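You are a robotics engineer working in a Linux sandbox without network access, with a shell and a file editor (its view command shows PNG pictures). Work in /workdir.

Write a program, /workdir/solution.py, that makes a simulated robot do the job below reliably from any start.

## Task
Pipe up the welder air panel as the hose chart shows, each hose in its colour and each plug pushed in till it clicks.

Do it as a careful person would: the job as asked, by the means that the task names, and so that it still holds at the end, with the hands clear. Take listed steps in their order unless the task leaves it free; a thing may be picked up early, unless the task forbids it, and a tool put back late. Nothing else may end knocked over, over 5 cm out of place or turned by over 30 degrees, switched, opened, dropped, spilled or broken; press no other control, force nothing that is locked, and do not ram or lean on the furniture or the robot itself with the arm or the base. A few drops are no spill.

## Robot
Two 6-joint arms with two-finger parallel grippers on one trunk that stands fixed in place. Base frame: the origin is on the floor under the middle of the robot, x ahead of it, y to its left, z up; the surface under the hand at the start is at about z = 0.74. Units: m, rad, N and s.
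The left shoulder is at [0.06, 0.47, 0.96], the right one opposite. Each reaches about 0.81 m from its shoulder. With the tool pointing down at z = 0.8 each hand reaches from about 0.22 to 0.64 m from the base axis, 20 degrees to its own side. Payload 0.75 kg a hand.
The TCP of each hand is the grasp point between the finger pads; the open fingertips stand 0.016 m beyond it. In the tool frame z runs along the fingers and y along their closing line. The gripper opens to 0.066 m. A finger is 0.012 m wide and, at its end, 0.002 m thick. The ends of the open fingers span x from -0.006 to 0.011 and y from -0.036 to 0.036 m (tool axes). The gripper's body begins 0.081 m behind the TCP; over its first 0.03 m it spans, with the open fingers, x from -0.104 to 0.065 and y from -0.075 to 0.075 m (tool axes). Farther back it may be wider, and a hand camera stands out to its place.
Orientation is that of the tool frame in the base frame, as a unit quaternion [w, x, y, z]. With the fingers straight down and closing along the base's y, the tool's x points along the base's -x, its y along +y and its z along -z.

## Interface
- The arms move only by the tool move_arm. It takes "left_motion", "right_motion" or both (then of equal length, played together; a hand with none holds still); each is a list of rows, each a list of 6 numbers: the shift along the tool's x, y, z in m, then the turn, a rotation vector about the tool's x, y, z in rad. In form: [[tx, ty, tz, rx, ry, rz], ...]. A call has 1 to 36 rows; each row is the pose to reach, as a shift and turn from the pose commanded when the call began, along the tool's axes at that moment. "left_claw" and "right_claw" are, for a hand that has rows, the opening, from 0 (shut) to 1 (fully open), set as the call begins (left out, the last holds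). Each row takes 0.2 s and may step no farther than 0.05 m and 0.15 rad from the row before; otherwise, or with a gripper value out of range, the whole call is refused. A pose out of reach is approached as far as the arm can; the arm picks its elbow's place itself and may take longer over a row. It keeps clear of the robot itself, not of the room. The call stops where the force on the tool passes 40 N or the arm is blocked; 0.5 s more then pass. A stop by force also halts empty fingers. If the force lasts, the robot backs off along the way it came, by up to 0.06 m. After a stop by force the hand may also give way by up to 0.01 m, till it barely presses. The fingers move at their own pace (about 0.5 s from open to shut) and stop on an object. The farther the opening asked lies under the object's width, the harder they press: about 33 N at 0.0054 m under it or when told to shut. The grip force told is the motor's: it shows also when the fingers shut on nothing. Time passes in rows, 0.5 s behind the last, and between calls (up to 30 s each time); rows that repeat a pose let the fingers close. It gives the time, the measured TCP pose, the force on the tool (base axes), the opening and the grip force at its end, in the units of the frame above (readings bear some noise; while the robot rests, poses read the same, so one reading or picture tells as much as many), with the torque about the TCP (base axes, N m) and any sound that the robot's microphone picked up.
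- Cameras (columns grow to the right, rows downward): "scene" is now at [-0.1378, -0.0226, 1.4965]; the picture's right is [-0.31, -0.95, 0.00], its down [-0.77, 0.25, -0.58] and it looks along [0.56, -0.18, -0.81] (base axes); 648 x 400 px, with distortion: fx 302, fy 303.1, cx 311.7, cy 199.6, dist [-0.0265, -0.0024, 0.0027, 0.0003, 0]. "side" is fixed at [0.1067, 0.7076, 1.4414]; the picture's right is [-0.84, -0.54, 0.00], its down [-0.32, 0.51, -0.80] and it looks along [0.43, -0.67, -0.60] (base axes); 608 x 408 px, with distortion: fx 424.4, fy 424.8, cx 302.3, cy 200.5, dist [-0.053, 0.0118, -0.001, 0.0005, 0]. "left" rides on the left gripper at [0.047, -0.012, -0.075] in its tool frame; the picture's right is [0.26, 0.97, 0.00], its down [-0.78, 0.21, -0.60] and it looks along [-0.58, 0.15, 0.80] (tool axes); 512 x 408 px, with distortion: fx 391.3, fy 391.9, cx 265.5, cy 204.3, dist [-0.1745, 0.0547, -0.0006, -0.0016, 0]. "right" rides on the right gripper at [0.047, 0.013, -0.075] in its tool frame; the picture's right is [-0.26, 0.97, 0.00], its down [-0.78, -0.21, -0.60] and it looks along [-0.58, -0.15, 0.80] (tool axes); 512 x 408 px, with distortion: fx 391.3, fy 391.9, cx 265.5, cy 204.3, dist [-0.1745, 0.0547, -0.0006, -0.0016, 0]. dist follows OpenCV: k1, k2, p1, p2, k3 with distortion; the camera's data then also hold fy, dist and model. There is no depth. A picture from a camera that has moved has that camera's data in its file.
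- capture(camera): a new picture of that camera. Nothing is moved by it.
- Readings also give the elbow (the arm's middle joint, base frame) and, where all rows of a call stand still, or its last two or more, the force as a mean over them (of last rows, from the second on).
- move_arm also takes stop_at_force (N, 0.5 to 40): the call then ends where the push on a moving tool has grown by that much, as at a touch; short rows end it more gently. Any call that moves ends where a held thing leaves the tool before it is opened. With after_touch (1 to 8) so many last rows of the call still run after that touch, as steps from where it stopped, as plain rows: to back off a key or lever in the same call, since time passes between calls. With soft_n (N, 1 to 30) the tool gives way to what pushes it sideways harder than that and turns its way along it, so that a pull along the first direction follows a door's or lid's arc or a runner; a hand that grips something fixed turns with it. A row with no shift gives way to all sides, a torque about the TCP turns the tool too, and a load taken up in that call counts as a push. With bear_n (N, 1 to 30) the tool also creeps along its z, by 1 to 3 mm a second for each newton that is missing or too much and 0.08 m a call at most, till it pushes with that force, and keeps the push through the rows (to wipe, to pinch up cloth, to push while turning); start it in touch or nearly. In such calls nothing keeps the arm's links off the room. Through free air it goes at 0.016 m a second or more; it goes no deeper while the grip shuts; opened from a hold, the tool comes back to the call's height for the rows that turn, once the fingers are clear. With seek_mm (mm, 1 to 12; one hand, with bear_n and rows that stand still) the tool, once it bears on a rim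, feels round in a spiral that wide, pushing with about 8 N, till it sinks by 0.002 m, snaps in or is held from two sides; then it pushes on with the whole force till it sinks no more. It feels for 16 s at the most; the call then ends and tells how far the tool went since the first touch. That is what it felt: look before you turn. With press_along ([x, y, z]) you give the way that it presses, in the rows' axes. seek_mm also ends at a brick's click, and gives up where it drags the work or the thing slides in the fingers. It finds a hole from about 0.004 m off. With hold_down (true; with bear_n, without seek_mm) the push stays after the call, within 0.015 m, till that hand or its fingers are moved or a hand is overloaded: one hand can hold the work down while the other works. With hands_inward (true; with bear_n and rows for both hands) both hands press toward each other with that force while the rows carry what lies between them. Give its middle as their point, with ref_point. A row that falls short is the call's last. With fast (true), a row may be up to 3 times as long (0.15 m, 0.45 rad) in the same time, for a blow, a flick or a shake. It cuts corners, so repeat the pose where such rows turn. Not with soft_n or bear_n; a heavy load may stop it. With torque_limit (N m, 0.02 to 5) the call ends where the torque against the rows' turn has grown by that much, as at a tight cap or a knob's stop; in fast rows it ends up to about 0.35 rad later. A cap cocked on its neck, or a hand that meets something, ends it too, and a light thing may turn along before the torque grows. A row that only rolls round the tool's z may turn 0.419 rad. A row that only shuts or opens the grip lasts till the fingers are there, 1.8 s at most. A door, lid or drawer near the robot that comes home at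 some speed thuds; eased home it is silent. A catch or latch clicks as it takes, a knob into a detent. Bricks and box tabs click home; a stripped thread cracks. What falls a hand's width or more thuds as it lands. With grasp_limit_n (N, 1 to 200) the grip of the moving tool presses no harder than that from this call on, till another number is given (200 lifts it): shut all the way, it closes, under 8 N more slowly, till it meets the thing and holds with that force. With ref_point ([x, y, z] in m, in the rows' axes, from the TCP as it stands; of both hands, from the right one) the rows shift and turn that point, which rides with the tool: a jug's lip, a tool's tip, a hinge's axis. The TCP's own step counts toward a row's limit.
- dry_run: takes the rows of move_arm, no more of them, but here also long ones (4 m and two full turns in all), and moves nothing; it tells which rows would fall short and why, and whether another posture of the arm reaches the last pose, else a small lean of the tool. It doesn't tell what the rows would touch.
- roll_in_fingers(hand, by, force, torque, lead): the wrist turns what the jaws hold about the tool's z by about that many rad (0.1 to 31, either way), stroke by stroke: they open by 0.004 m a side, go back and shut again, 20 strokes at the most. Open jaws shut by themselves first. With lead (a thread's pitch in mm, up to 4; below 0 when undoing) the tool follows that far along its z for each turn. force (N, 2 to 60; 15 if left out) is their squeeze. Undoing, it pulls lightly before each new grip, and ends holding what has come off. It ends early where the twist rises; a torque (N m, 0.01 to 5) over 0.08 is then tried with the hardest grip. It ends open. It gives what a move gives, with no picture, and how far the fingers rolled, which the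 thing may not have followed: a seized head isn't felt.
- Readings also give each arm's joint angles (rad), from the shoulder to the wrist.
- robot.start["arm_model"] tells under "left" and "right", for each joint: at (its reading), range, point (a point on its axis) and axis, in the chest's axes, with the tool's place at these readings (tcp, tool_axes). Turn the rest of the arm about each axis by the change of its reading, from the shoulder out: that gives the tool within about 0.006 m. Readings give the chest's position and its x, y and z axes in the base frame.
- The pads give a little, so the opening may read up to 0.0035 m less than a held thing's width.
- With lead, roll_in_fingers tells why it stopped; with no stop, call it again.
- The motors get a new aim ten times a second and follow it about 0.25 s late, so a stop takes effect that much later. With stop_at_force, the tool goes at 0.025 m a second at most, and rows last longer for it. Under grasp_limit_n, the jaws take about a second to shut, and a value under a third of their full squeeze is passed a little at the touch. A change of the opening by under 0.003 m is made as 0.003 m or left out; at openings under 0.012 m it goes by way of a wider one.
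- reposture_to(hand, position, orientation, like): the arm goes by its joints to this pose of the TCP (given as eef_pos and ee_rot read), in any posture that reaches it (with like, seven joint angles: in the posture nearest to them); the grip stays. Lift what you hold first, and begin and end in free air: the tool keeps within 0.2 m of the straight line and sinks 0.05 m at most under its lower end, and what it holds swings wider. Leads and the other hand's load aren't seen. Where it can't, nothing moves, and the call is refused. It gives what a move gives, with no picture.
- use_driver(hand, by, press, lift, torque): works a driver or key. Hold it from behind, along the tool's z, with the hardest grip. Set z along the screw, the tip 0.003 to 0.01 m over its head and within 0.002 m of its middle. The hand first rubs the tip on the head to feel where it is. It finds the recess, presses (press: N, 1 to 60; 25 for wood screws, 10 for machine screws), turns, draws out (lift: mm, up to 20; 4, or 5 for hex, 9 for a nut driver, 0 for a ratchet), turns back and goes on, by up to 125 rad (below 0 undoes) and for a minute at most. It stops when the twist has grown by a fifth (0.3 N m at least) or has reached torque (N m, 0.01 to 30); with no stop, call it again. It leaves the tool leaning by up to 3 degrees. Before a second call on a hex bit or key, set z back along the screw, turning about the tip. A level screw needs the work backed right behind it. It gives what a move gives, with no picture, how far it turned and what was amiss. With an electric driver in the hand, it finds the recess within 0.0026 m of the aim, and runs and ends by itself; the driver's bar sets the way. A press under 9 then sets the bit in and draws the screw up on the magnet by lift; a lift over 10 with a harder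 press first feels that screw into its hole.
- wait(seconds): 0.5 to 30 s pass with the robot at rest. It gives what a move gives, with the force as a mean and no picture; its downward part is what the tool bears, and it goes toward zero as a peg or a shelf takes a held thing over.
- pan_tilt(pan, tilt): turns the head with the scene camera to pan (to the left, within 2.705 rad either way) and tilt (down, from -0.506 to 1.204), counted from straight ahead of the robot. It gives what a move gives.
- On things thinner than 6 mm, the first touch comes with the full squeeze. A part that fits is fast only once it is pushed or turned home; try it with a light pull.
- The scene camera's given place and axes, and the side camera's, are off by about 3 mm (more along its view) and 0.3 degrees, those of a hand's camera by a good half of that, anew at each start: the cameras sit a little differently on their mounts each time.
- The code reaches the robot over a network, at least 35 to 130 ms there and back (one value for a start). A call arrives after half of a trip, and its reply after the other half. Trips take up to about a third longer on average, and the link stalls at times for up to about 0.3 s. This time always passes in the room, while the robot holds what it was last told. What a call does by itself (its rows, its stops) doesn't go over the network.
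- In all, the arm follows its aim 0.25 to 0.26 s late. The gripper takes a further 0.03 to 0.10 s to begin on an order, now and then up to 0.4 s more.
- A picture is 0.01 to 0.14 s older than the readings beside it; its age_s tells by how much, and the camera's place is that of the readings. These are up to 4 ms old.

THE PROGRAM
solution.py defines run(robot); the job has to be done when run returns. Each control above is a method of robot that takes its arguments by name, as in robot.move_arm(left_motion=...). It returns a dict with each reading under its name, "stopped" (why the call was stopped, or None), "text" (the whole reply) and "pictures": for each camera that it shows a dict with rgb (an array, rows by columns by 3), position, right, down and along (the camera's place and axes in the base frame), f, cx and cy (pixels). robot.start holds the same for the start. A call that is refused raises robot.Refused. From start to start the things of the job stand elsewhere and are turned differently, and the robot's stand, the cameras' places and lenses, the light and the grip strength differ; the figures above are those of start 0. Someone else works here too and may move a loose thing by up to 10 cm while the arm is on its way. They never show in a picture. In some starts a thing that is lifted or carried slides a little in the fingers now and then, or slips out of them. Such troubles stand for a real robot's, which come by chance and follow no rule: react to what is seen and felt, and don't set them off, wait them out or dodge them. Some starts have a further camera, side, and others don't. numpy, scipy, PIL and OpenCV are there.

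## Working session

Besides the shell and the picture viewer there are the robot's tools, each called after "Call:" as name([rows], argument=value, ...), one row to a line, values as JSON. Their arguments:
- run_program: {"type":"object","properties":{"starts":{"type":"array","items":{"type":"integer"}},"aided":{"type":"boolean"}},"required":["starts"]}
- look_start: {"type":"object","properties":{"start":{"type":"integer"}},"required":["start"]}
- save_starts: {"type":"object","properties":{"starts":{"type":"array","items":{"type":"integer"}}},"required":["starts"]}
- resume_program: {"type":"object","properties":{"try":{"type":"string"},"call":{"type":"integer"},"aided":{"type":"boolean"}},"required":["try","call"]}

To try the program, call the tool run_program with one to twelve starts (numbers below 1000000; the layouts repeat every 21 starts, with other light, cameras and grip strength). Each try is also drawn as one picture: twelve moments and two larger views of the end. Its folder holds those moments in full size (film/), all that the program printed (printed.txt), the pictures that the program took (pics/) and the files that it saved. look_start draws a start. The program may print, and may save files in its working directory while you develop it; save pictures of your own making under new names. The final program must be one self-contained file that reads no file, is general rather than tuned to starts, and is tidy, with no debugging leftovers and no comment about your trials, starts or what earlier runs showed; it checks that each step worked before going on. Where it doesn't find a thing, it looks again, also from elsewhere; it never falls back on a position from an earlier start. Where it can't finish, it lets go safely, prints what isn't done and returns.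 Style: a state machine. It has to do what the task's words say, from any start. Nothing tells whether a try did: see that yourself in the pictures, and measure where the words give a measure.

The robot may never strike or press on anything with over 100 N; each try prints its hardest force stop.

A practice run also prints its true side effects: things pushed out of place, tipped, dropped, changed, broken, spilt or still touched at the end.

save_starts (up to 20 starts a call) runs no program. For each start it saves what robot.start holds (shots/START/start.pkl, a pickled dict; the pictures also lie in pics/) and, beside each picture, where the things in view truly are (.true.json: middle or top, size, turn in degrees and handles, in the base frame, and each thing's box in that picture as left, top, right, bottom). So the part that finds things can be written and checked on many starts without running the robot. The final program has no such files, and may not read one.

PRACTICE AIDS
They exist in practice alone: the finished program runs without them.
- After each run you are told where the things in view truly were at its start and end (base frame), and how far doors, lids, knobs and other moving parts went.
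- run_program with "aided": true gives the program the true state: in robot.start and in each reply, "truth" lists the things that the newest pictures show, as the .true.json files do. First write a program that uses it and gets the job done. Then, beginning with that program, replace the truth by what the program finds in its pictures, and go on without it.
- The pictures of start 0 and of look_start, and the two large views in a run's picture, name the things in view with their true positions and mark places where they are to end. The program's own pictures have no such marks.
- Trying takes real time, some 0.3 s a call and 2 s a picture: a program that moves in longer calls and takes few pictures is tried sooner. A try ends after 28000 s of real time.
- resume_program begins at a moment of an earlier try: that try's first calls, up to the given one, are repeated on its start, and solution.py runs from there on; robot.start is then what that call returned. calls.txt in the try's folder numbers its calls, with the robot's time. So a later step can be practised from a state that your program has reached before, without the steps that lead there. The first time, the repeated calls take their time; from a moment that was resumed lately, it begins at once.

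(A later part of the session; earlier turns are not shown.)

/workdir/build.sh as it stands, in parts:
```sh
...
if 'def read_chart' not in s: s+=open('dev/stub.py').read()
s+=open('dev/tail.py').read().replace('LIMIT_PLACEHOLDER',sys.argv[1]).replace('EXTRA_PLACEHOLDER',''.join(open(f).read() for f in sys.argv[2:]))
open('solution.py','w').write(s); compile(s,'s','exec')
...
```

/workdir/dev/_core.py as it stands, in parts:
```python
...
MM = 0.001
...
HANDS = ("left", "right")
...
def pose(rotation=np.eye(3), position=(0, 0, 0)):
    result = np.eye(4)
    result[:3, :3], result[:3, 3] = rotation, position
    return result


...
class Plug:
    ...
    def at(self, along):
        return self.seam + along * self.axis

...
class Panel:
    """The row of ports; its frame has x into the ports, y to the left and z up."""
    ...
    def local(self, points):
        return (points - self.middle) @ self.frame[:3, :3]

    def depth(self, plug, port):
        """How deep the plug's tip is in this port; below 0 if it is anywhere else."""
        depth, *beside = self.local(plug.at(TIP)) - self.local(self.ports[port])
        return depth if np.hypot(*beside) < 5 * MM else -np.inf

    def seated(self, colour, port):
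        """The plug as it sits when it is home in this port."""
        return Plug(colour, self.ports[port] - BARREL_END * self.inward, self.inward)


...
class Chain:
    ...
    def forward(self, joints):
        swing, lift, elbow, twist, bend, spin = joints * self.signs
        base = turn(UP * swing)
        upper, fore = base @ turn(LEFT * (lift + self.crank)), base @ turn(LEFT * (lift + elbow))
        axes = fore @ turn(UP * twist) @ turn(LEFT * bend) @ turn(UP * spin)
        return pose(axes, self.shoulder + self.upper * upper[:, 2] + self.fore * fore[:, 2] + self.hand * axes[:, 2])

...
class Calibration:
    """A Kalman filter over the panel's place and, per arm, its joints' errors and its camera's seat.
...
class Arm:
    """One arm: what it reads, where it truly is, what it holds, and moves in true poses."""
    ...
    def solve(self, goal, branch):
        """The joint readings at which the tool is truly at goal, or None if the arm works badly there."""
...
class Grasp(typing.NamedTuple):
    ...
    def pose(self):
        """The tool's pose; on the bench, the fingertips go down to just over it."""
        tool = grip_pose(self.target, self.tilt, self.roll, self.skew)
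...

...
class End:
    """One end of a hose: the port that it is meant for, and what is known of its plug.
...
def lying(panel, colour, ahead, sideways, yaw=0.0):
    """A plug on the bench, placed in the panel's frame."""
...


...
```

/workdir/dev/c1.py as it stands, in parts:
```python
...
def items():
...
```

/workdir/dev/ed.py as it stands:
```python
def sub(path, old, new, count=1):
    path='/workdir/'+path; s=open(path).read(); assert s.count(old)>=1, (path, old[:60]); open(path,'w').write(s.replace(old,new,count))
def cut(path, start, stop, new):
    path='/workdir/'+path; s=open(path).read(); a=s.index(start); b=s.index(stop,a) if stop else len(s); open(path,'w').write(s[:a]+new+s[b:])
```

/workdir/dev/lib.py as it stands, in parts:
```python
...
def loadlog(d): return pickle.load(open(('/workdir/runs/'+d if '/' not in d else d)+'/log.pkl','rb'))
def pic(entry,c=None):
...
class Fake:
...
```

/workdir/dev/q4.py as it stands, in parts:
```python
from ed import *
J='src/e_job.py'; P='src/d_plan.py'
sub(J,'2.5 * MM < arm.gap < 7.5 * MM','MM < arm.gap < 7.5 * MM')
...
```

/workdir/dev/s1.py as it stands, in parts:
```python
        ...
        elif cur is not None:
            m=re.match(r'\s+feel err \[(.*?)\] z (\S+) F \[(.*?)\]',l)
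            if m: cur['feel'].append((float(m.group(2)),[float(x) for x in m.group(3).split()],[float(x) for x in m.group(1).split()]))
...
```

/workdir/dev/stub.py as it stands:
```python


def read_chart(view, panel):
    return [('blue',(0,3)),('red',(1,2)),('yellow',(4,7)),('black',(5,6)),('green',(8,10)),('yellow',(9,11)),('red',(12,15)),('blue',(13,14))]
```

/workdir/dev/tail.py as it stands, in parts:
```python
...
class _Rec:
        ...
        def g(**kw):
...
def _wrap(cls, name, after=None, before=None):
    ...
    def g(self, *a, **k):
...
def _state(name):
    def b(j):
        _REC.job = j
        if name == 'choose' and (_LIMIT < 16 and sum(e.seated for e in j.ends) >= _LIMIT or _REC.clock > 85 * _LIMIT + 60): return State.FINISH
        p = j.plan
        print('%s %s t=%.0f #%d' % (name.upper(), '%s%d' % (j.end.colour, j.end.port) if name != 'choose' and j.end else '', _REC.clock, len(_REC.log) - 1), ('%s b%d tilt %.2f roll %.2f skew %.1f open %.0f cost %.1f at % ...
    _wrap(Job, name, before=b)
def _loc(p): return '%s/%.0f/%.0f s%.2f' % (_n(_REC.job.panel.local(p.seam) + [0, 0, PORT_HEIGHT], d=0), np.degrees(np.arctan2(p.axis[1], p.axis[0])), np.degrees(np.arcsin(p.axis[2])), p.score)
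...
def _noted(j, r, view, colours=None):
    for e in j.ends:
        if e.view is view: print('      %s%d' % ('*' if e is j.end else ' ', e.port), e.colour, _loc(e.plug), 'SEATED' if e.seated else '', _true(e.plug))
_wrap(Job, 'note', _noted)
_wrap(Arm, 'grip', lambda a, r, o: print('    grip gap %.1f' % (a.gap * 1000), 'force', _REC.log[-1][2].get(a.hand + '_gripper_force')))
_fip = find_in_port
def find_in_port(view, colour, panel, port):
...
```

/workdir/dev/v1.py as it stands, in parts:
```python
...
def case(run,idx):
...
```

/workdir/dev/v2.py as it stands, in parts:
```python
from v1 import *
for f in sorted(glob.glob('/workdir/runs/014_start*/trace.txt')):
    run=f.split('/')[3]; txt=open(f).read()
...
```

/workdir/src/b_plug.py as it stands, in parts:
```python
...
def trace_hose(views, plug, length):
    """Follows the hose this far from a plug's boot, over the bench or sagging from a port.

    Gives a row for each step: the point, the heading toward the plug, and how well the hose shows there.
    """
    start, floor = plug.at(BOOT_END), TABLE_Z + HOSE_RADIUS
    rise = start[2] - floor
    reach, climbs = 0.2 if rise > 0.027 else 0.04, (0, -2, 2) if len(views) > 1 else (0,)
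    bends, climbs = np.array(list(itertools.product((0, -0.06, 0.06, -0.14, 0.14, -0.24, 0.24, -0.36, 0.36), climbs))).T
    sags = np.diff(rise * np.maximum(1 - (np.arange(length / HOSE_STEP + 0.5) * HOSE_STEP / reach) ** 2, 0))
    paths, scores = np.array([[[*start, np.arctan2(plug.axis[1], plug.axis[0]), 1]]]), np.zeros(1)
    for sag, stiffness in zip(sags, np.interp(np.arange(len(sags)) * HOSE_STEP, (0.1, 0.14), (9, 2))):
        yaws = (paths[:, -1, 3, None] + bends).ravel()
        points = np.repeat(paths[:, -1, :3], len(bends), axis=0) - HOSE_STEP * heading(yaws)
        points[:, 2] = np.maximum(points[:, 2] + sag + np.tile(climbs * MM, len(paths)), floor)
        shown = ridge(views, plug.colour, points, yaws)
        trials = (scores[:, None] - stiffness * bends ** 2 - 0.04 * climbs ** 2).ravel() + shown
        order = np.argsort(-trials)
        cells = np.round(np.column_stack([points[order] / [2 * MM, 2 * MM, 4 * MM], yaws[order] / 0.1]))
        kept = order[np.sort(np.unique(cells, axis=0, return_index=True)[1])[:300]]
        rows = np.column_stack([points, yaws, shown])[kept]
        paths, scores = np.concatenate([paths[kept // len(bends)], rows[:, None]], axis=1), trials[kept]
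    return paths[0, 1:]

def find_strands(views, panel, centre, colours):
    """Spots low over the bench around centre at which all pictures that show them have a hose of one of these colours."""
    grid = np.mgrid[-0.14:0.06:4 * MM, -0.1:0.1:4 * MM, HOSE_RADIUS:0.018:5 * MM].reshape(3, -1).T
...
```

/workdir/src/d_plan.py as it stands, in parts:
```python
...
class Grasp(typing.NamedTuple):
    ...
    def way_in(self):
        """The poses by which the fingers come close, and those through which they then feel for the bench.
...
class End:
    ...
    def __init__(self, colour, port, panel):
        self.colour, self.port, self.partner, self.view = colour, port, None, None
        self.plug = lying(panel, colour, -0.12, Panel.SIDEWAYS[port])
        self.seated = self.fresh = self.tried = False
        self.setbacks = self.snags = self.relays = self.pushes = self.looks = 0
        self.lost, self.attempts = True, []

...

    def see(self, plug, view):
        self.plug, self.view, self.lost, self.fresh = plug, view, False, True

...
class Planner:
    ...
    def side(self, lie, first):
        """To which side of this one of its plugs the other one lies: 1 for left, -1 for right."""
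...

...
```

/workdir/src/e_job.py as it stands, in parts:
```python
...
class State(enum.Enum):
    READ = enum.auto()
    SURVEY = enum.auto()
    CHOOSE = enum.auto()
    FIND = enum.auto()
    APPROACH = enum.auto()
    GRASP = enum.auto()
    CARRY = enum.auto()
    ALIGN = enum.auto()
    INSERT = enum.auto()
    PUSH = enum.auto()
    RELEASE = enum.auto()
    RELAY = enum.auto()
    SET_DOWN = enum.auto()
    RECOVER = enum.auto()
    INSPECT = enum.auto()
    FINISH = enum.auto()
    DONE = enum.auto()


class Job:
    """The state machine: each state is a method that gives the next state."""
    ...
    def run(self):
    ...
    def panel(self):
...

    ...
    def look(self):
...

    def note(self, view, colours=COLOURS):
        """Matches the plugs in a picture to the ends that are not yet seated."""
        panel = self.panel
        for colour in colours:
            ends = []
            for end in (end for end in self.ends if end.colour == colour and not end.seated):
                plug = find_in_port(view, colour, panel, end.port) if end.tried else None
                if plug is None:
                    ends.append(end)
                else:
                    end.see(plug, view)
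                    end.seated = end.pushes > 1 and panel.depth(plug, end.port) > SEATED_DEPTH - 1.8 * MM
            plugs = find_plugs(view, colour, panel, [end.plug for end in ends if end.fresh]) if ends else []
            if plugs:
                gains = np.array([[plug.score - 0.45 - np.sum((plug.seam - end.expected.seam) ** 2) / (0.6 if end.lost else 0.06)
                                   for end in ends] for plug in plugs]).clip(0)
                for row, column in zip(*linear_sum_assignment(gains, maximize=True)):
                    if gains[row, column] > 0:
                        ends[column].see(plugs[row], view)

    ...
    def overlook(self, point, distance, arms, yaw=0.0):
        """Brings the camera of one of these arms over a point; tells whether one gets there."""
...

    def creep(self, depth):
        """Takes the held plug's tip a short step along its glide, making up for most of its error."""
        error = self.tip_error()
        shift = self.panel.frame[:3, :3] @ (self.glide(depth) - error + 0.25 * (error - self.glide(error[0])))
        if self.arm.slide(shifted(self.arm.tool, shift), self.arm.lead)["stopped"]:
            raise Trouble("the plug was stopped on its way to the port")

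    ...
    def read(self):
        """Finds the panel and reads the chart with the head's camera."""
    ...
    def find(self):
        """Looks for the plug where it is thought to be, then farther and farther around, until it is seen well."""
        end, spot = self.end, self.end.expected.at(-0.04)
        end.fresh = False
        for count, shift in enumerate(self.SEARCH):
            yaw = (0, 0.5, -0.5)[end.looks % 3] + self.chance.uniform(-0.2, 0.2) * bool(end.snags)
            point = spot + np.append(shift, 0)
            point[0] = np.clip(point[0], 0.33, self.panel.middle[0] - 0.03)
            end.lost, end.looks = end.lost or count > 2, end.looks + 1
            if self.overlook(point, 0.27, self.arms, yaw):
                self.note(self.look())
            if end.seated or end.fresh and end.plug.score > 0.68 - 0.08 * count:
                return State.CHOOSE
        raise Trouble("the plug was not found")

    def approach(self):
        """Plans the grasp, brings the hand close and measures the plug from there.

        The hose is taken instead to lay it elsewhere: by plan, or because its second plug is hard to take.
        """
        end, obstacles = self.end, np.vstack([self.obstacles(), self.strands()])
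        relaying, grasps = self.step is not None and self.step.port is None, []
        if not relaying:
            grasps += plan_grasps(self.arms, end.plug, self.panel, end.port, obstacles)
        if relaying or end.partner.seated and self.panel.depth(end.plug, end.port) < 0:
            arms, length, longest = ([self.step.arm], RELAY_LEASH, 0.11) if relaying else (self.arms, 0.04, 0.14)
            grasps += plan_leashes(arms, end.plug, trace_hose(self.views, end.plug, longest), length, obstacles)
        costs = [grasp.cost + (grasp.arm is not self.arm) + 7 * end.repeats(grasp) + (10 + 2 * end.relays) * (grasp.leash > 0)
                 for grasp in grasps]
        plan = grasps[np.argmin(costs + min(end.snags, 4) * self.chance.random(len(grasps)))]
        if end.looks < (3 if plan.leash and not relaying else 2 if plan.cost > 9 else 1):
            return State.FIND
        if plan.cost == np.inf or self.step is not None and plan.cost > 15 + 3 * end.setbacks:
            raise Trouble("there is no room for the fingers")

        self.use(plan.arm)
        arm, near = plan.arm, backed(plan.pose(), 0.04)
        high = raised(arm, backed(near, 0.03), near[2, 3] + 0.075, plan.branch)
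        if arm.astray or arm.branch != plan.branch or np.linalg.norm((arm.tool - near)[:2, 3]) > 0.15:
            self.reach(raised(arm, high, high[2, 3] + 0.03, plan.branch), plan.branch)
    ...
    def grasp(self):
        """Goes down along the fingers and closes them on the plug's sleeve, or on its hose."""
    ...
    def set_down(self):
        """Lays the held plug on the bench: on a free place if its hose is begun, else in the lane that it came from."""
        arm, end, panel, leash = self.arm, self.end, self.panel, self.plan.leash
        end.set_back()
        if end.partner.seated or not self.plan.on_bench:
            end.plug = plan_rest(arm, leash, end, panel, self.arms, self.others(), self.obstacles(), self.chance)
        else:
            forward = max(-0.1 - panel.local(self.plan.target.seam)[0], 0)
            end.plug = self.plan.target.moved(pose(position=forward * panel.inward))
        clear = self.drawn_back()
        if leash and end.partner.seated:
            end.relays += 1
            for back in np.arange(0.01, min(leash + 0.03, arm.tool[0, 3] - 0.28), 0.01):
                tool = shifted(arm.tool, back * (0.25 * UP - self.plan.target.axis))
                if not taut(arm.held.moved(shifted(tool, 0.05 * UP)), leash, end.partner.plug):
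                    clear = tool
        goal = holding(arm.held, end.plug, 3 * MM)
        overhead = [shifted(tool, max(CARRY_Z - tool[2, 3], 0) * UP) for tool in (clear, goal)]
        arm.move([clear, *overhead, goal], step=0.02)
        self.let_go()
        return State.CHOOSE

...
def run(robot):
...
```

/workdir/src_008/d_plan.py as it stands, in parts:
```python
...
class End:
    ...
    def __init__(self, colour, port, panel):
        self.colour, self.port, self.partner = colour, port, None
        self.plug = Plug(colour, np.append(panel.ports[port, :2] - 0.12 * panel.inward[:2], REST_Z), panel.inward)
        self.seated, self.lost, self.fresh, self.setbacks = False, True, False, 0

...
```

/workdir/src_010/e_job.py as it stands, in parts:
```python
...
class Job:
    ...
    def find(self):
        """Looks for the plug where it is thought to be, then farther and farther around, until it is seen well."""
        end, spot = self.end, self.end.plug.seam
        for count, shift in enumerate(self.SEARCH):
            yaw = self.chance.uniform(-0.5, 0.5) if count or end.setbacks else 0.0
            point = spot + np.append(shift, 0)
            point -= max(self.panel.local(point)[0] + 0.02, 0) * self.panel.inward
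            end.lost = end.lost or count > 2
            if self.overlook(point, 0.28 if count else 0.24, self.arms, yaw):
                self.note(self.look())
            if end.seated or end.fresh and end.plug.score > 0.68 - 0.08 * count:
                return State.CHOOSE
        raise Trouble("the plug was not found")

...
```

```bash
cd /workdir/dev; python - <<'E'
from ed import *
f='src/d_plan.py'
sub(f,"self.colour, self.port, self.partner, self.view = colour, port, None, None","self.colour, self.port, self.partner = colour, port, None")
sub(f,'''    def see(self, plug, view):
        self.plug, self.view, self.lost, self.fresh = plug, view, False, True''','''    def see(self, plug):
        self.plug, self.lost, self.fresh = plug, False, True''')
open('/workdir/'+f,'a').write('\n\n')
sub('src/b_plug.py','return paths[0, 1:]\n\ndef','return paths[0, 1:]\n\n\ndef')
f='src/e_job.py'
sub(f,'end.see(plug, view)','end.see(plug)'); sub(f,'.see(plugs[row], view)','.see(plugs[row])')
sub(f,"    APPROACH = enum.auto()\n","    PEER = enum.auto()\n    APPROACH = enum.auto()\n")
sub(f,'''    def creep(self, depth):''','''    def glance(self, point):
        """Looks at a point of the bench for the present end, each time from another side."""
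        end, point = self.end, np.append(np.clip(point[0], 0.33, self.panel.middle[0] - 0.03), point[1:])
        yaw = (0, 0.5, -0.5)[end.looks % 3] + self.chance.uniform(-0.2, 0.2) * bool(end.snags)
        end.looks += 1
        if self.overlook(point, 0.27, self.arms, yaw):
            self.note(self.look())

    def creep(self, depth):''')
cut(f,'            yaw = (0, 0.5, -0.5)[end.looks % 3] + self.chance.uniform(-0.2, 0.2) * bool(end.snags)\n            point','            if end.seated or end.fresh and','''            end.lost = end.lost or count > 2
            self.glance(spot + np.append(shift, 0))
''')
sub(f,'''    def approach(self):''','''    def peer(self):
        """Takes a further look at a plug that is hard to get at, to see how the hoses around it run."""
        end, before = self.end, self.end.plug
        self.glance(before.at(-0.06))
        if end.plug.score < before.score:
            end.plug = before
        return State.CHOOSE if end.seated else State.APPROACH

    def approach(self):''')
sub(f,'''else 1):
            return State.FIND''','''else 1):
            return State.PEER''')
sub(f,"if end.partner.seated or not self.plan.on_bench:","if end.partner.seated or panel.depth(self.plan.target, end.port) > 0:")
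t='dev/tail.py'
sub(t,'''    for e in j.ends:
        if e.view is view: print(''','''    for e in j.ends:
        if e.__dict__.pop('_new', 0): print(''')
sub(t,"_wrap(Job, 'note', _noted)","_wrap(Job, 'note', _noted)\n_wrap(End, 'see', lambda e, r, p: setattr(e, '_new', 1))\n_wrap(Job, 'set_down', lambda j, r: print('    laid', _loc(j.end.plug)))")
sub(t,"''' land %s over 0'" if False else "' land %s over 0' % _loc(j.step.landing)","' land %s over %d' % (_loc(j.step.landing), j.step.port is not None and (j.step.landing.seam - j.step.goal.seam)[1] * (j.end.partner.port - j.end.port) > 0)")
E
cd ..; ./build.sh 16; sed -n '/    def find(self)/,/    def carry(self)/p' src/e_job.py
```

```text
    def find(self):
        """Looks for the plug where it is thought to be, then farther and farther around, until it is seen well."""
        end, spot = self.end, self.end.expected.at(-0.04)
        end.fresh = False
        for count, shift in enumerate(self.SEARCH):
            end.lost = end.lost or count > 2
            self.glance(spot + np.append(shift, 0))
            if end.seated or end.fresh and end.plug.score > 0.68 - 0.08 * count:
                return State.CHOOSE
        raise Trouble("the plug was not found")

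    def peer(self):
        """Takes a further look at a plug that is hard to get at, to see how the hoses around it run."""
        end, before = self.end, self.end.plug
        self.glance(before.at(-0.06))
        if end.plug.score < before.score:
            end.plug = before
        return State.CHOOSE if end.seated else State.APPROACH

    def approach(self):
        """Plans the grasp, brings the hand close and measures the plug from there.

        The hose is taken instead to lay it elsewhere: by plan, or because its second plug is hard to take.
        """
        end, obstacles = self.end, np.vstack([self.obstacles(), self.strands()])
        relaying, grasps = self.step is not None and self.step.port is None, []
        if not relaying:
            grasps += plan_grasps(self.arms, end.plug, self.panel, end.port, obstacles)
        if relaying or end.partner.seated and self.panel.depth(end.plug, end.port) < 0:
            arms, length, longest = ([self.step.arm], RELAY_LEASH, 0.11) if relaying else (self.arms, 0.04, 0.14)
            grasps += plan_leashes(arms, end.plug, trace_hose(self.views, end.plug, longest), length, obstacles)
        costs = [grasp.cost + (grasp.arm is not self.arm) + 7 * end.repeats(grasp) + (10 + 2 * end.relays) * (grasp.leash > 0)
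                 for grasp in grasps]
        plan = grasps[np.argmin(costs + min(end.snags, 4) * self.chance.random(len(grasps)))]
        if end.looks < (3 if plan.leash and not relaying else 2 if plan.cost > 9 else 1):
            return State.PEER
        if plan.cost == np.inf or self.step is not None and plan.cost > 15 + 3 * end.setbacks:
            raise Trouble("there is no room for the fingers")

        self.use(plan.arm)
        arm, near = plan.arm, backed(plan.pose(), 0.04)
        high = raised(arm, backed(near, 0.03), near[2, 3] + 0.075, plan.branch)
        if arm.astray or arm.branch != plan.branch or np.linalg.norm((arm.tool - near)[:2, 3]) > 0.15:
            self.reach(raised(arm, high, high[2, 3] + 0.03, plan.branch), plan.branch)
        arm.travel([high, backed(near, 0.02), near], opening=plan.opening + 12 * MM)
        before, view = end.plug, self.look()
        self.note(view, [end.colour])
        if end.seated:
            return State.RELEASE
        if np.linalg.norm(end.plug.seam - before.seam) > 8 * MM or end.plug.axis @ before.axis < 0.97:
            raise Trouble("the plug is not where it was")
        self.plan = plan._replace(target=centred(view, plan.target) if plan.leash else end.plug)
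        return State.GRASP

    def grasp(self):
        """Goes down along the fingers and closes them on the plug's sleeve, or on its hose."""
        arm, plan, goal = self.arm, self.plan, self.plan.pose()
        self.views, arm.clicked = [], False
        for end in self.ends:
            end.fresh, end.looks = False, 0
        self.end.attempts.append(plan.target.at(GRIP_STATION))
        coming, touching = plan.way_in()
        arm.travel(coming, step=0.016, opening=plan.opening)
        arm.feel(touching)
        if (goal - arm.tool)[:3, 3] @ goal[:3, 2] > 7 * MM:
            raise Trouble("the fingers were held up")
        arm.grip(0)
        if not (MM < arm.gap < 7.5 * MM if plan.leash else abs(arm.gap - GRIP_GAP) < 0.8 * MM):
            raise Trouble(f"the fingers closed to {arm.gap / MM:.1f} mm")
        held = plan.target.moved(np.linalg.inv(goal if plan.on_bench else arm.tool))
        axis = unit(held.axis * [1, 0, 1])
        arm.held = Plug(held.colour, held.at(GRIP_STATION) * [1, 0, 1] + (plan.leash - GRIP_STATION) * axis, axis)
        self.roll, self.misses = plan.roll, 0
        if plan.leash:
            return State.SET_DOWN if self.step is None else State.RELAY
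        depth = self.panel.depth(plan.target, self.end.port)
        if depth > 6 * MM and self.end.setbacks % 2:
            arm.move([shifted(arm.tool, 1.5 * MM * self.panel.inward)])
            return State.INSERT
        return State.ALIGN if depth > 0 else State.CARRY

    def carry(self):
```

```bash
cd /workdir/dev; python - <<'E'
from ed import *
sub('src/e_job.py',"opening=plan.opening + 12 * MM)","opening=plan.opening + 12 * MM * (not plan.leash))")
import re,glob,collections
C=collections.Counter()
for f in glob.glob('/workdir/runs/014_start*/trace.txt'):
    for m in re.finditer(r'GRASP .* at \[\S+ \S+ (\S+)\].*\n((?:.*\n)+?)    grip gap (\S+)',open(f).read()):
        n=m.group(2).count('feel err'); g=float(m.group(3)); C[('port' if float(m.group(1))>30 else 'bench',n,'ok' if abs(g-14.6)<.8 or 3<g<6 else 'fail')]+=1
print(sorted(C.items()))
E
cat > v3.py <<'E'
from v1 import *
import _core
CH=[('blue',(0,3)),('red',(1,2)),('yellow',(4,7)),('black',(5,6)),('green',(8,10)),('yellow',(9,11)),('red',(12,15)),('blue',(13,14))]
class Stop(Exception): pass
def job(run,idx):
    vs,panel,d,plug=case(run,idx); L=loadlog(run); st=dict(L[0][2]); st['pictures']={h:pic(L[0],h) for h in HANDS}
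    j=Job(Fake(st)); j.calibration=Calibration(d['panel']); j.calibration.state=d['state']
    for a in j.arms: a.calibration=j.calibration
    for c,ports in CH:
        a,b=(End(c,p,panel) for p in ports); a.partner,b.partner=b,a; j.ends+=[a,b]
    for e in j.ends:
        if (e.colour,e.port) in d['seated']: e.seated=True; e.lost=False; e.plug=panel.seated(e.colour,e.port)
        elif (e.colour,e.port)==d['end']: j.end=e; e.see(plug); e.looks=3
        else: e.plug=lying(panel,e.colour,-0.14,0.65+0.002*e.port)
    j.views=vs[:-1][-6:]; return j,vs[-1]
for a in sys.argv[1:]:
    run,i=a.split(':'); j,near=job('014_start'+run,int(i)); t=time.time()
    Arm.travel=Arm.jump=lambda *a,**k:None; j.look=lambda: near; j.note=lambda *a:None
    try: j.approach()
    except Trouble as e: print(a,e); continue
    p=j.plan; P=j.panel; y0=Panel.SIDEWAYS[j.end.partner.port]
    loc=lambda q:'%s/%.0f'%(np.round((P.local(q.seam)+[0,-y0,0.05])*1000),np.degrees(np.arctan2(q.axis[1],q.axis[0])))
    s='%s %.1fs B %s -> %s tilt %.2f skew %.1f open %.0f cost %.1f leash %.0f at %s'%(a,time.time()-t,loc(j.end.plug),p.arm.hand[0],p.tilt,p.skew,p.opening*1000,p.cost,p.leash*1000,loc(p.target))
    p.way_in()
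    if p.leash:
        arm=j.arm; goal=p.pose(); arm.read=arm.chain.forward(arm.solve(goal,1)); arm.branch=1; arm.feel=arm.grip=lambda *a:None; arm.gap=0.005; j.grasp()
        got=[]; arm.move=lambda g,**k:got.extend(g); j.let_go=lambda:None; j.set_down()
        s+=' rest '+loc(j.end.plug)+' path '+' '.join(str(np.round((P.local(g[:3,3])+[0,-y0,0.05])*1000).astype(int)) for g in got)
    print(s)
E
python v3.py 42:380 42:622 45:781 45:868 49:474 52:389 50:333 51:566 47:702 52:554 52:784 49:129 43:563
```

```text
[(('bench', 0, 'fail'), 14), (('bench', 0, 'ok'), 1), (('bench', 1, 'fail'), 1), (('bench', 2, 'fail'), 1), (('bench', 2, 'ok'), 4), (('bench', 3, 'fail'), 1), (('bench', 3, 'ok'), 6), (('bench', 4, 'fail'), 2), (('bench', 4, 'ok'), 12), (('bench', 5, 'fail'), 5), (('bench', 5, 'ok'), 53), (('bench', 6, 'fail'), 12), (('bench', 6, 'ok'), 217), (('port', 4, 'ok'), 31)]
42:380 2.5s B [-26. -99.   8.]/-23 -> l tilt 0.25 skew 0.0 open 17 cost 10.4 leash 73 at [-92. -68.  12.]/-20 rest [-133. -170.    8.]/-63 path [-193  -30   44] [-193  -30   85] [-170  -97   85] [-170  -97   18]
42:622 1.9s B [-15. -30.   7.]/3 -> r tilt 0.50 skew -0.4 open 22 cost 19.5 leash 61 at [-76. -31.   8.]/-0 rest [-117. -160.    8.]/-57 path [-177  -27   42] [-177  -27   85] [-155  -99   85] [-155  -99   22]
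45:781 3.2s B [-21. -10.   8.]/19 -> r tilt 0.00 skew 0.0 open 27 cost 4.1 leash 139 at [-154.  -44.   38.]/5 rest [-150. -180.    8.]/-69 path [-188  -48   47] [-188  -48   85] [-202  -46   85] [-202  -46   12]
45:868 3.1s B [ -25. -123.    8.]/-31 -> l tilt 0.00 skew 0.0 open 27 cost 9.4 leash 145 at [-159.  -68.    8.]/-34 rest [-117.  160.    8.]/58 path [-196  -43   28] [-196  -43   85] [-196   33   85] [-196   33   21]
49:474 2.9s B [-27. -40.   8.]/2 -> r tilt 0.50 skew 0.0 open 17 cost 21.7 leash 109 at [-136.  -39.   10.]/-5 rest [-117. -160.    8.]/-58 path [-226  -30   40] [-226  -30   85] [-180  -58   85] [-180  -58   21]
52:389 2.4s B [-23.  11.   7.]/33 -> r tilt 0.25 skew 0.0 open 27 cost 1.2 leash 85 at [-97. -31.   8.]/23 rest [-117. -160.    8.]/-58 path [-206  -77   46] [-206  -77   85] [-166  -81   85] [-166  -81   22]
50:333 2.3s B [-30.  12.   7.]/33 -> r tilt 0.25 skew 0.0 open 27 cost 1.1 leash 85 at [-101.  -35.    8.]/33 rest [-133. -170.    8.]/-64 path [-199 -100   47] [-199 -100   85] [-175  -87   85] [-175  -87   22]
51:566 2.0s B [-29. -41.   7.]/-38 -> r tilt 0.25 skew 0.0 open 27 cost 35.0 leash 121 at [-112.   42.   23.]/-30 rest [-117. -160.    7.]/-58 path [-188   86   45] [-188   86   84] [-185  -50   84] [-185  -50   12]
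47:702 2.2s B [-32. -62.   7.]/-42 -> r tilt 0.25 skew 0.0 open 27 cost 6.0 leash 145 at [-141.   32.    8.]/-31 rest [-133. -170.    8.]/-63 path [-182   56   30] [-182   56   85] [-202  -33   85] [-202  -33   23]
52:554 2.1s B [-22.  41.   7.]/39 -> r tilt 0.25 skew 0.0 open 27 cost 3.9 leash 115 at [-111.  -31.    7.]/32 rest [-117. -160.    7.]/-58 path [-202  -89   44] [-202  -89   84] [-182  -56   84] [-182  -56   22]
52:784 1.9s B [-20.  13.   8.]/31 -> l tilt 0.25 skew 0.0 open 27 cost 1.6 leash 97 at [-104.  -35.   11.]/24 rest [-117.  160.    7.]/58 path [-221  -87   49] [-221  -87   84] [-172   71   84] [-172   71   18]
49:129 0.7s B [-27.  58.   8.]/10 -> l tilt 0.65 skew 0.0 open 27 cost 0.8 leash 0 at [-27.  58.   8.]/10
43:563 0.8s B [-27. -18.   8.]/16 -> r tilt 0.00 skew 0.0 open 27 cost 32.5 leash 91 at [-116.  -38.    8.]/6 rest [-117. -160.    8.]/-59 path [-240  -51   48] [-240  -51   85] [-167  -79   85] [-167  -79   21]
```

```bash
cd /workdir && cat build.sh && ./build.sh 16 && wc -l solution.py src/*.py && python3 -c "import ast;ast.parse(open('solution.py').read())"
```

```text
#!/bin/bash
# usage: build.sh LIMIT [extra files]   (dev build)   |   build.sh final
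cd /workdir
if [ "$1" = final ]; then cat src/[a-z]_*.py > solution.py; exit; fi
L=$1; shift
python - "$L" "$@" <<'P'
import sys,glob
s=''.join(open(f).read() for f in sorted(glob.glob('src/[a-z]_*.py')))
if 'def read_chart' not in s: s+=open('dev/stub.py').read()
s+=open('dev/tail.py').read().replace('LIMIT_PLACEHOLDER',sys.argv[1]).replace('EXTRA_PLACEHOLDER',''.join(open(f).read() for f in sys.argv[2:]))
open('solution.py','w').write(s); compile(s,'s','exec')
P
  2097 solution.py
   240 src/a_base.py
    96 src/b_panel.py
   321 src/b_plug.py
    57 src/b_sheet.py
   318 src/c_arm.py
   495 src/d_plan.py
   479 src/e_job.py
  4103 total
```

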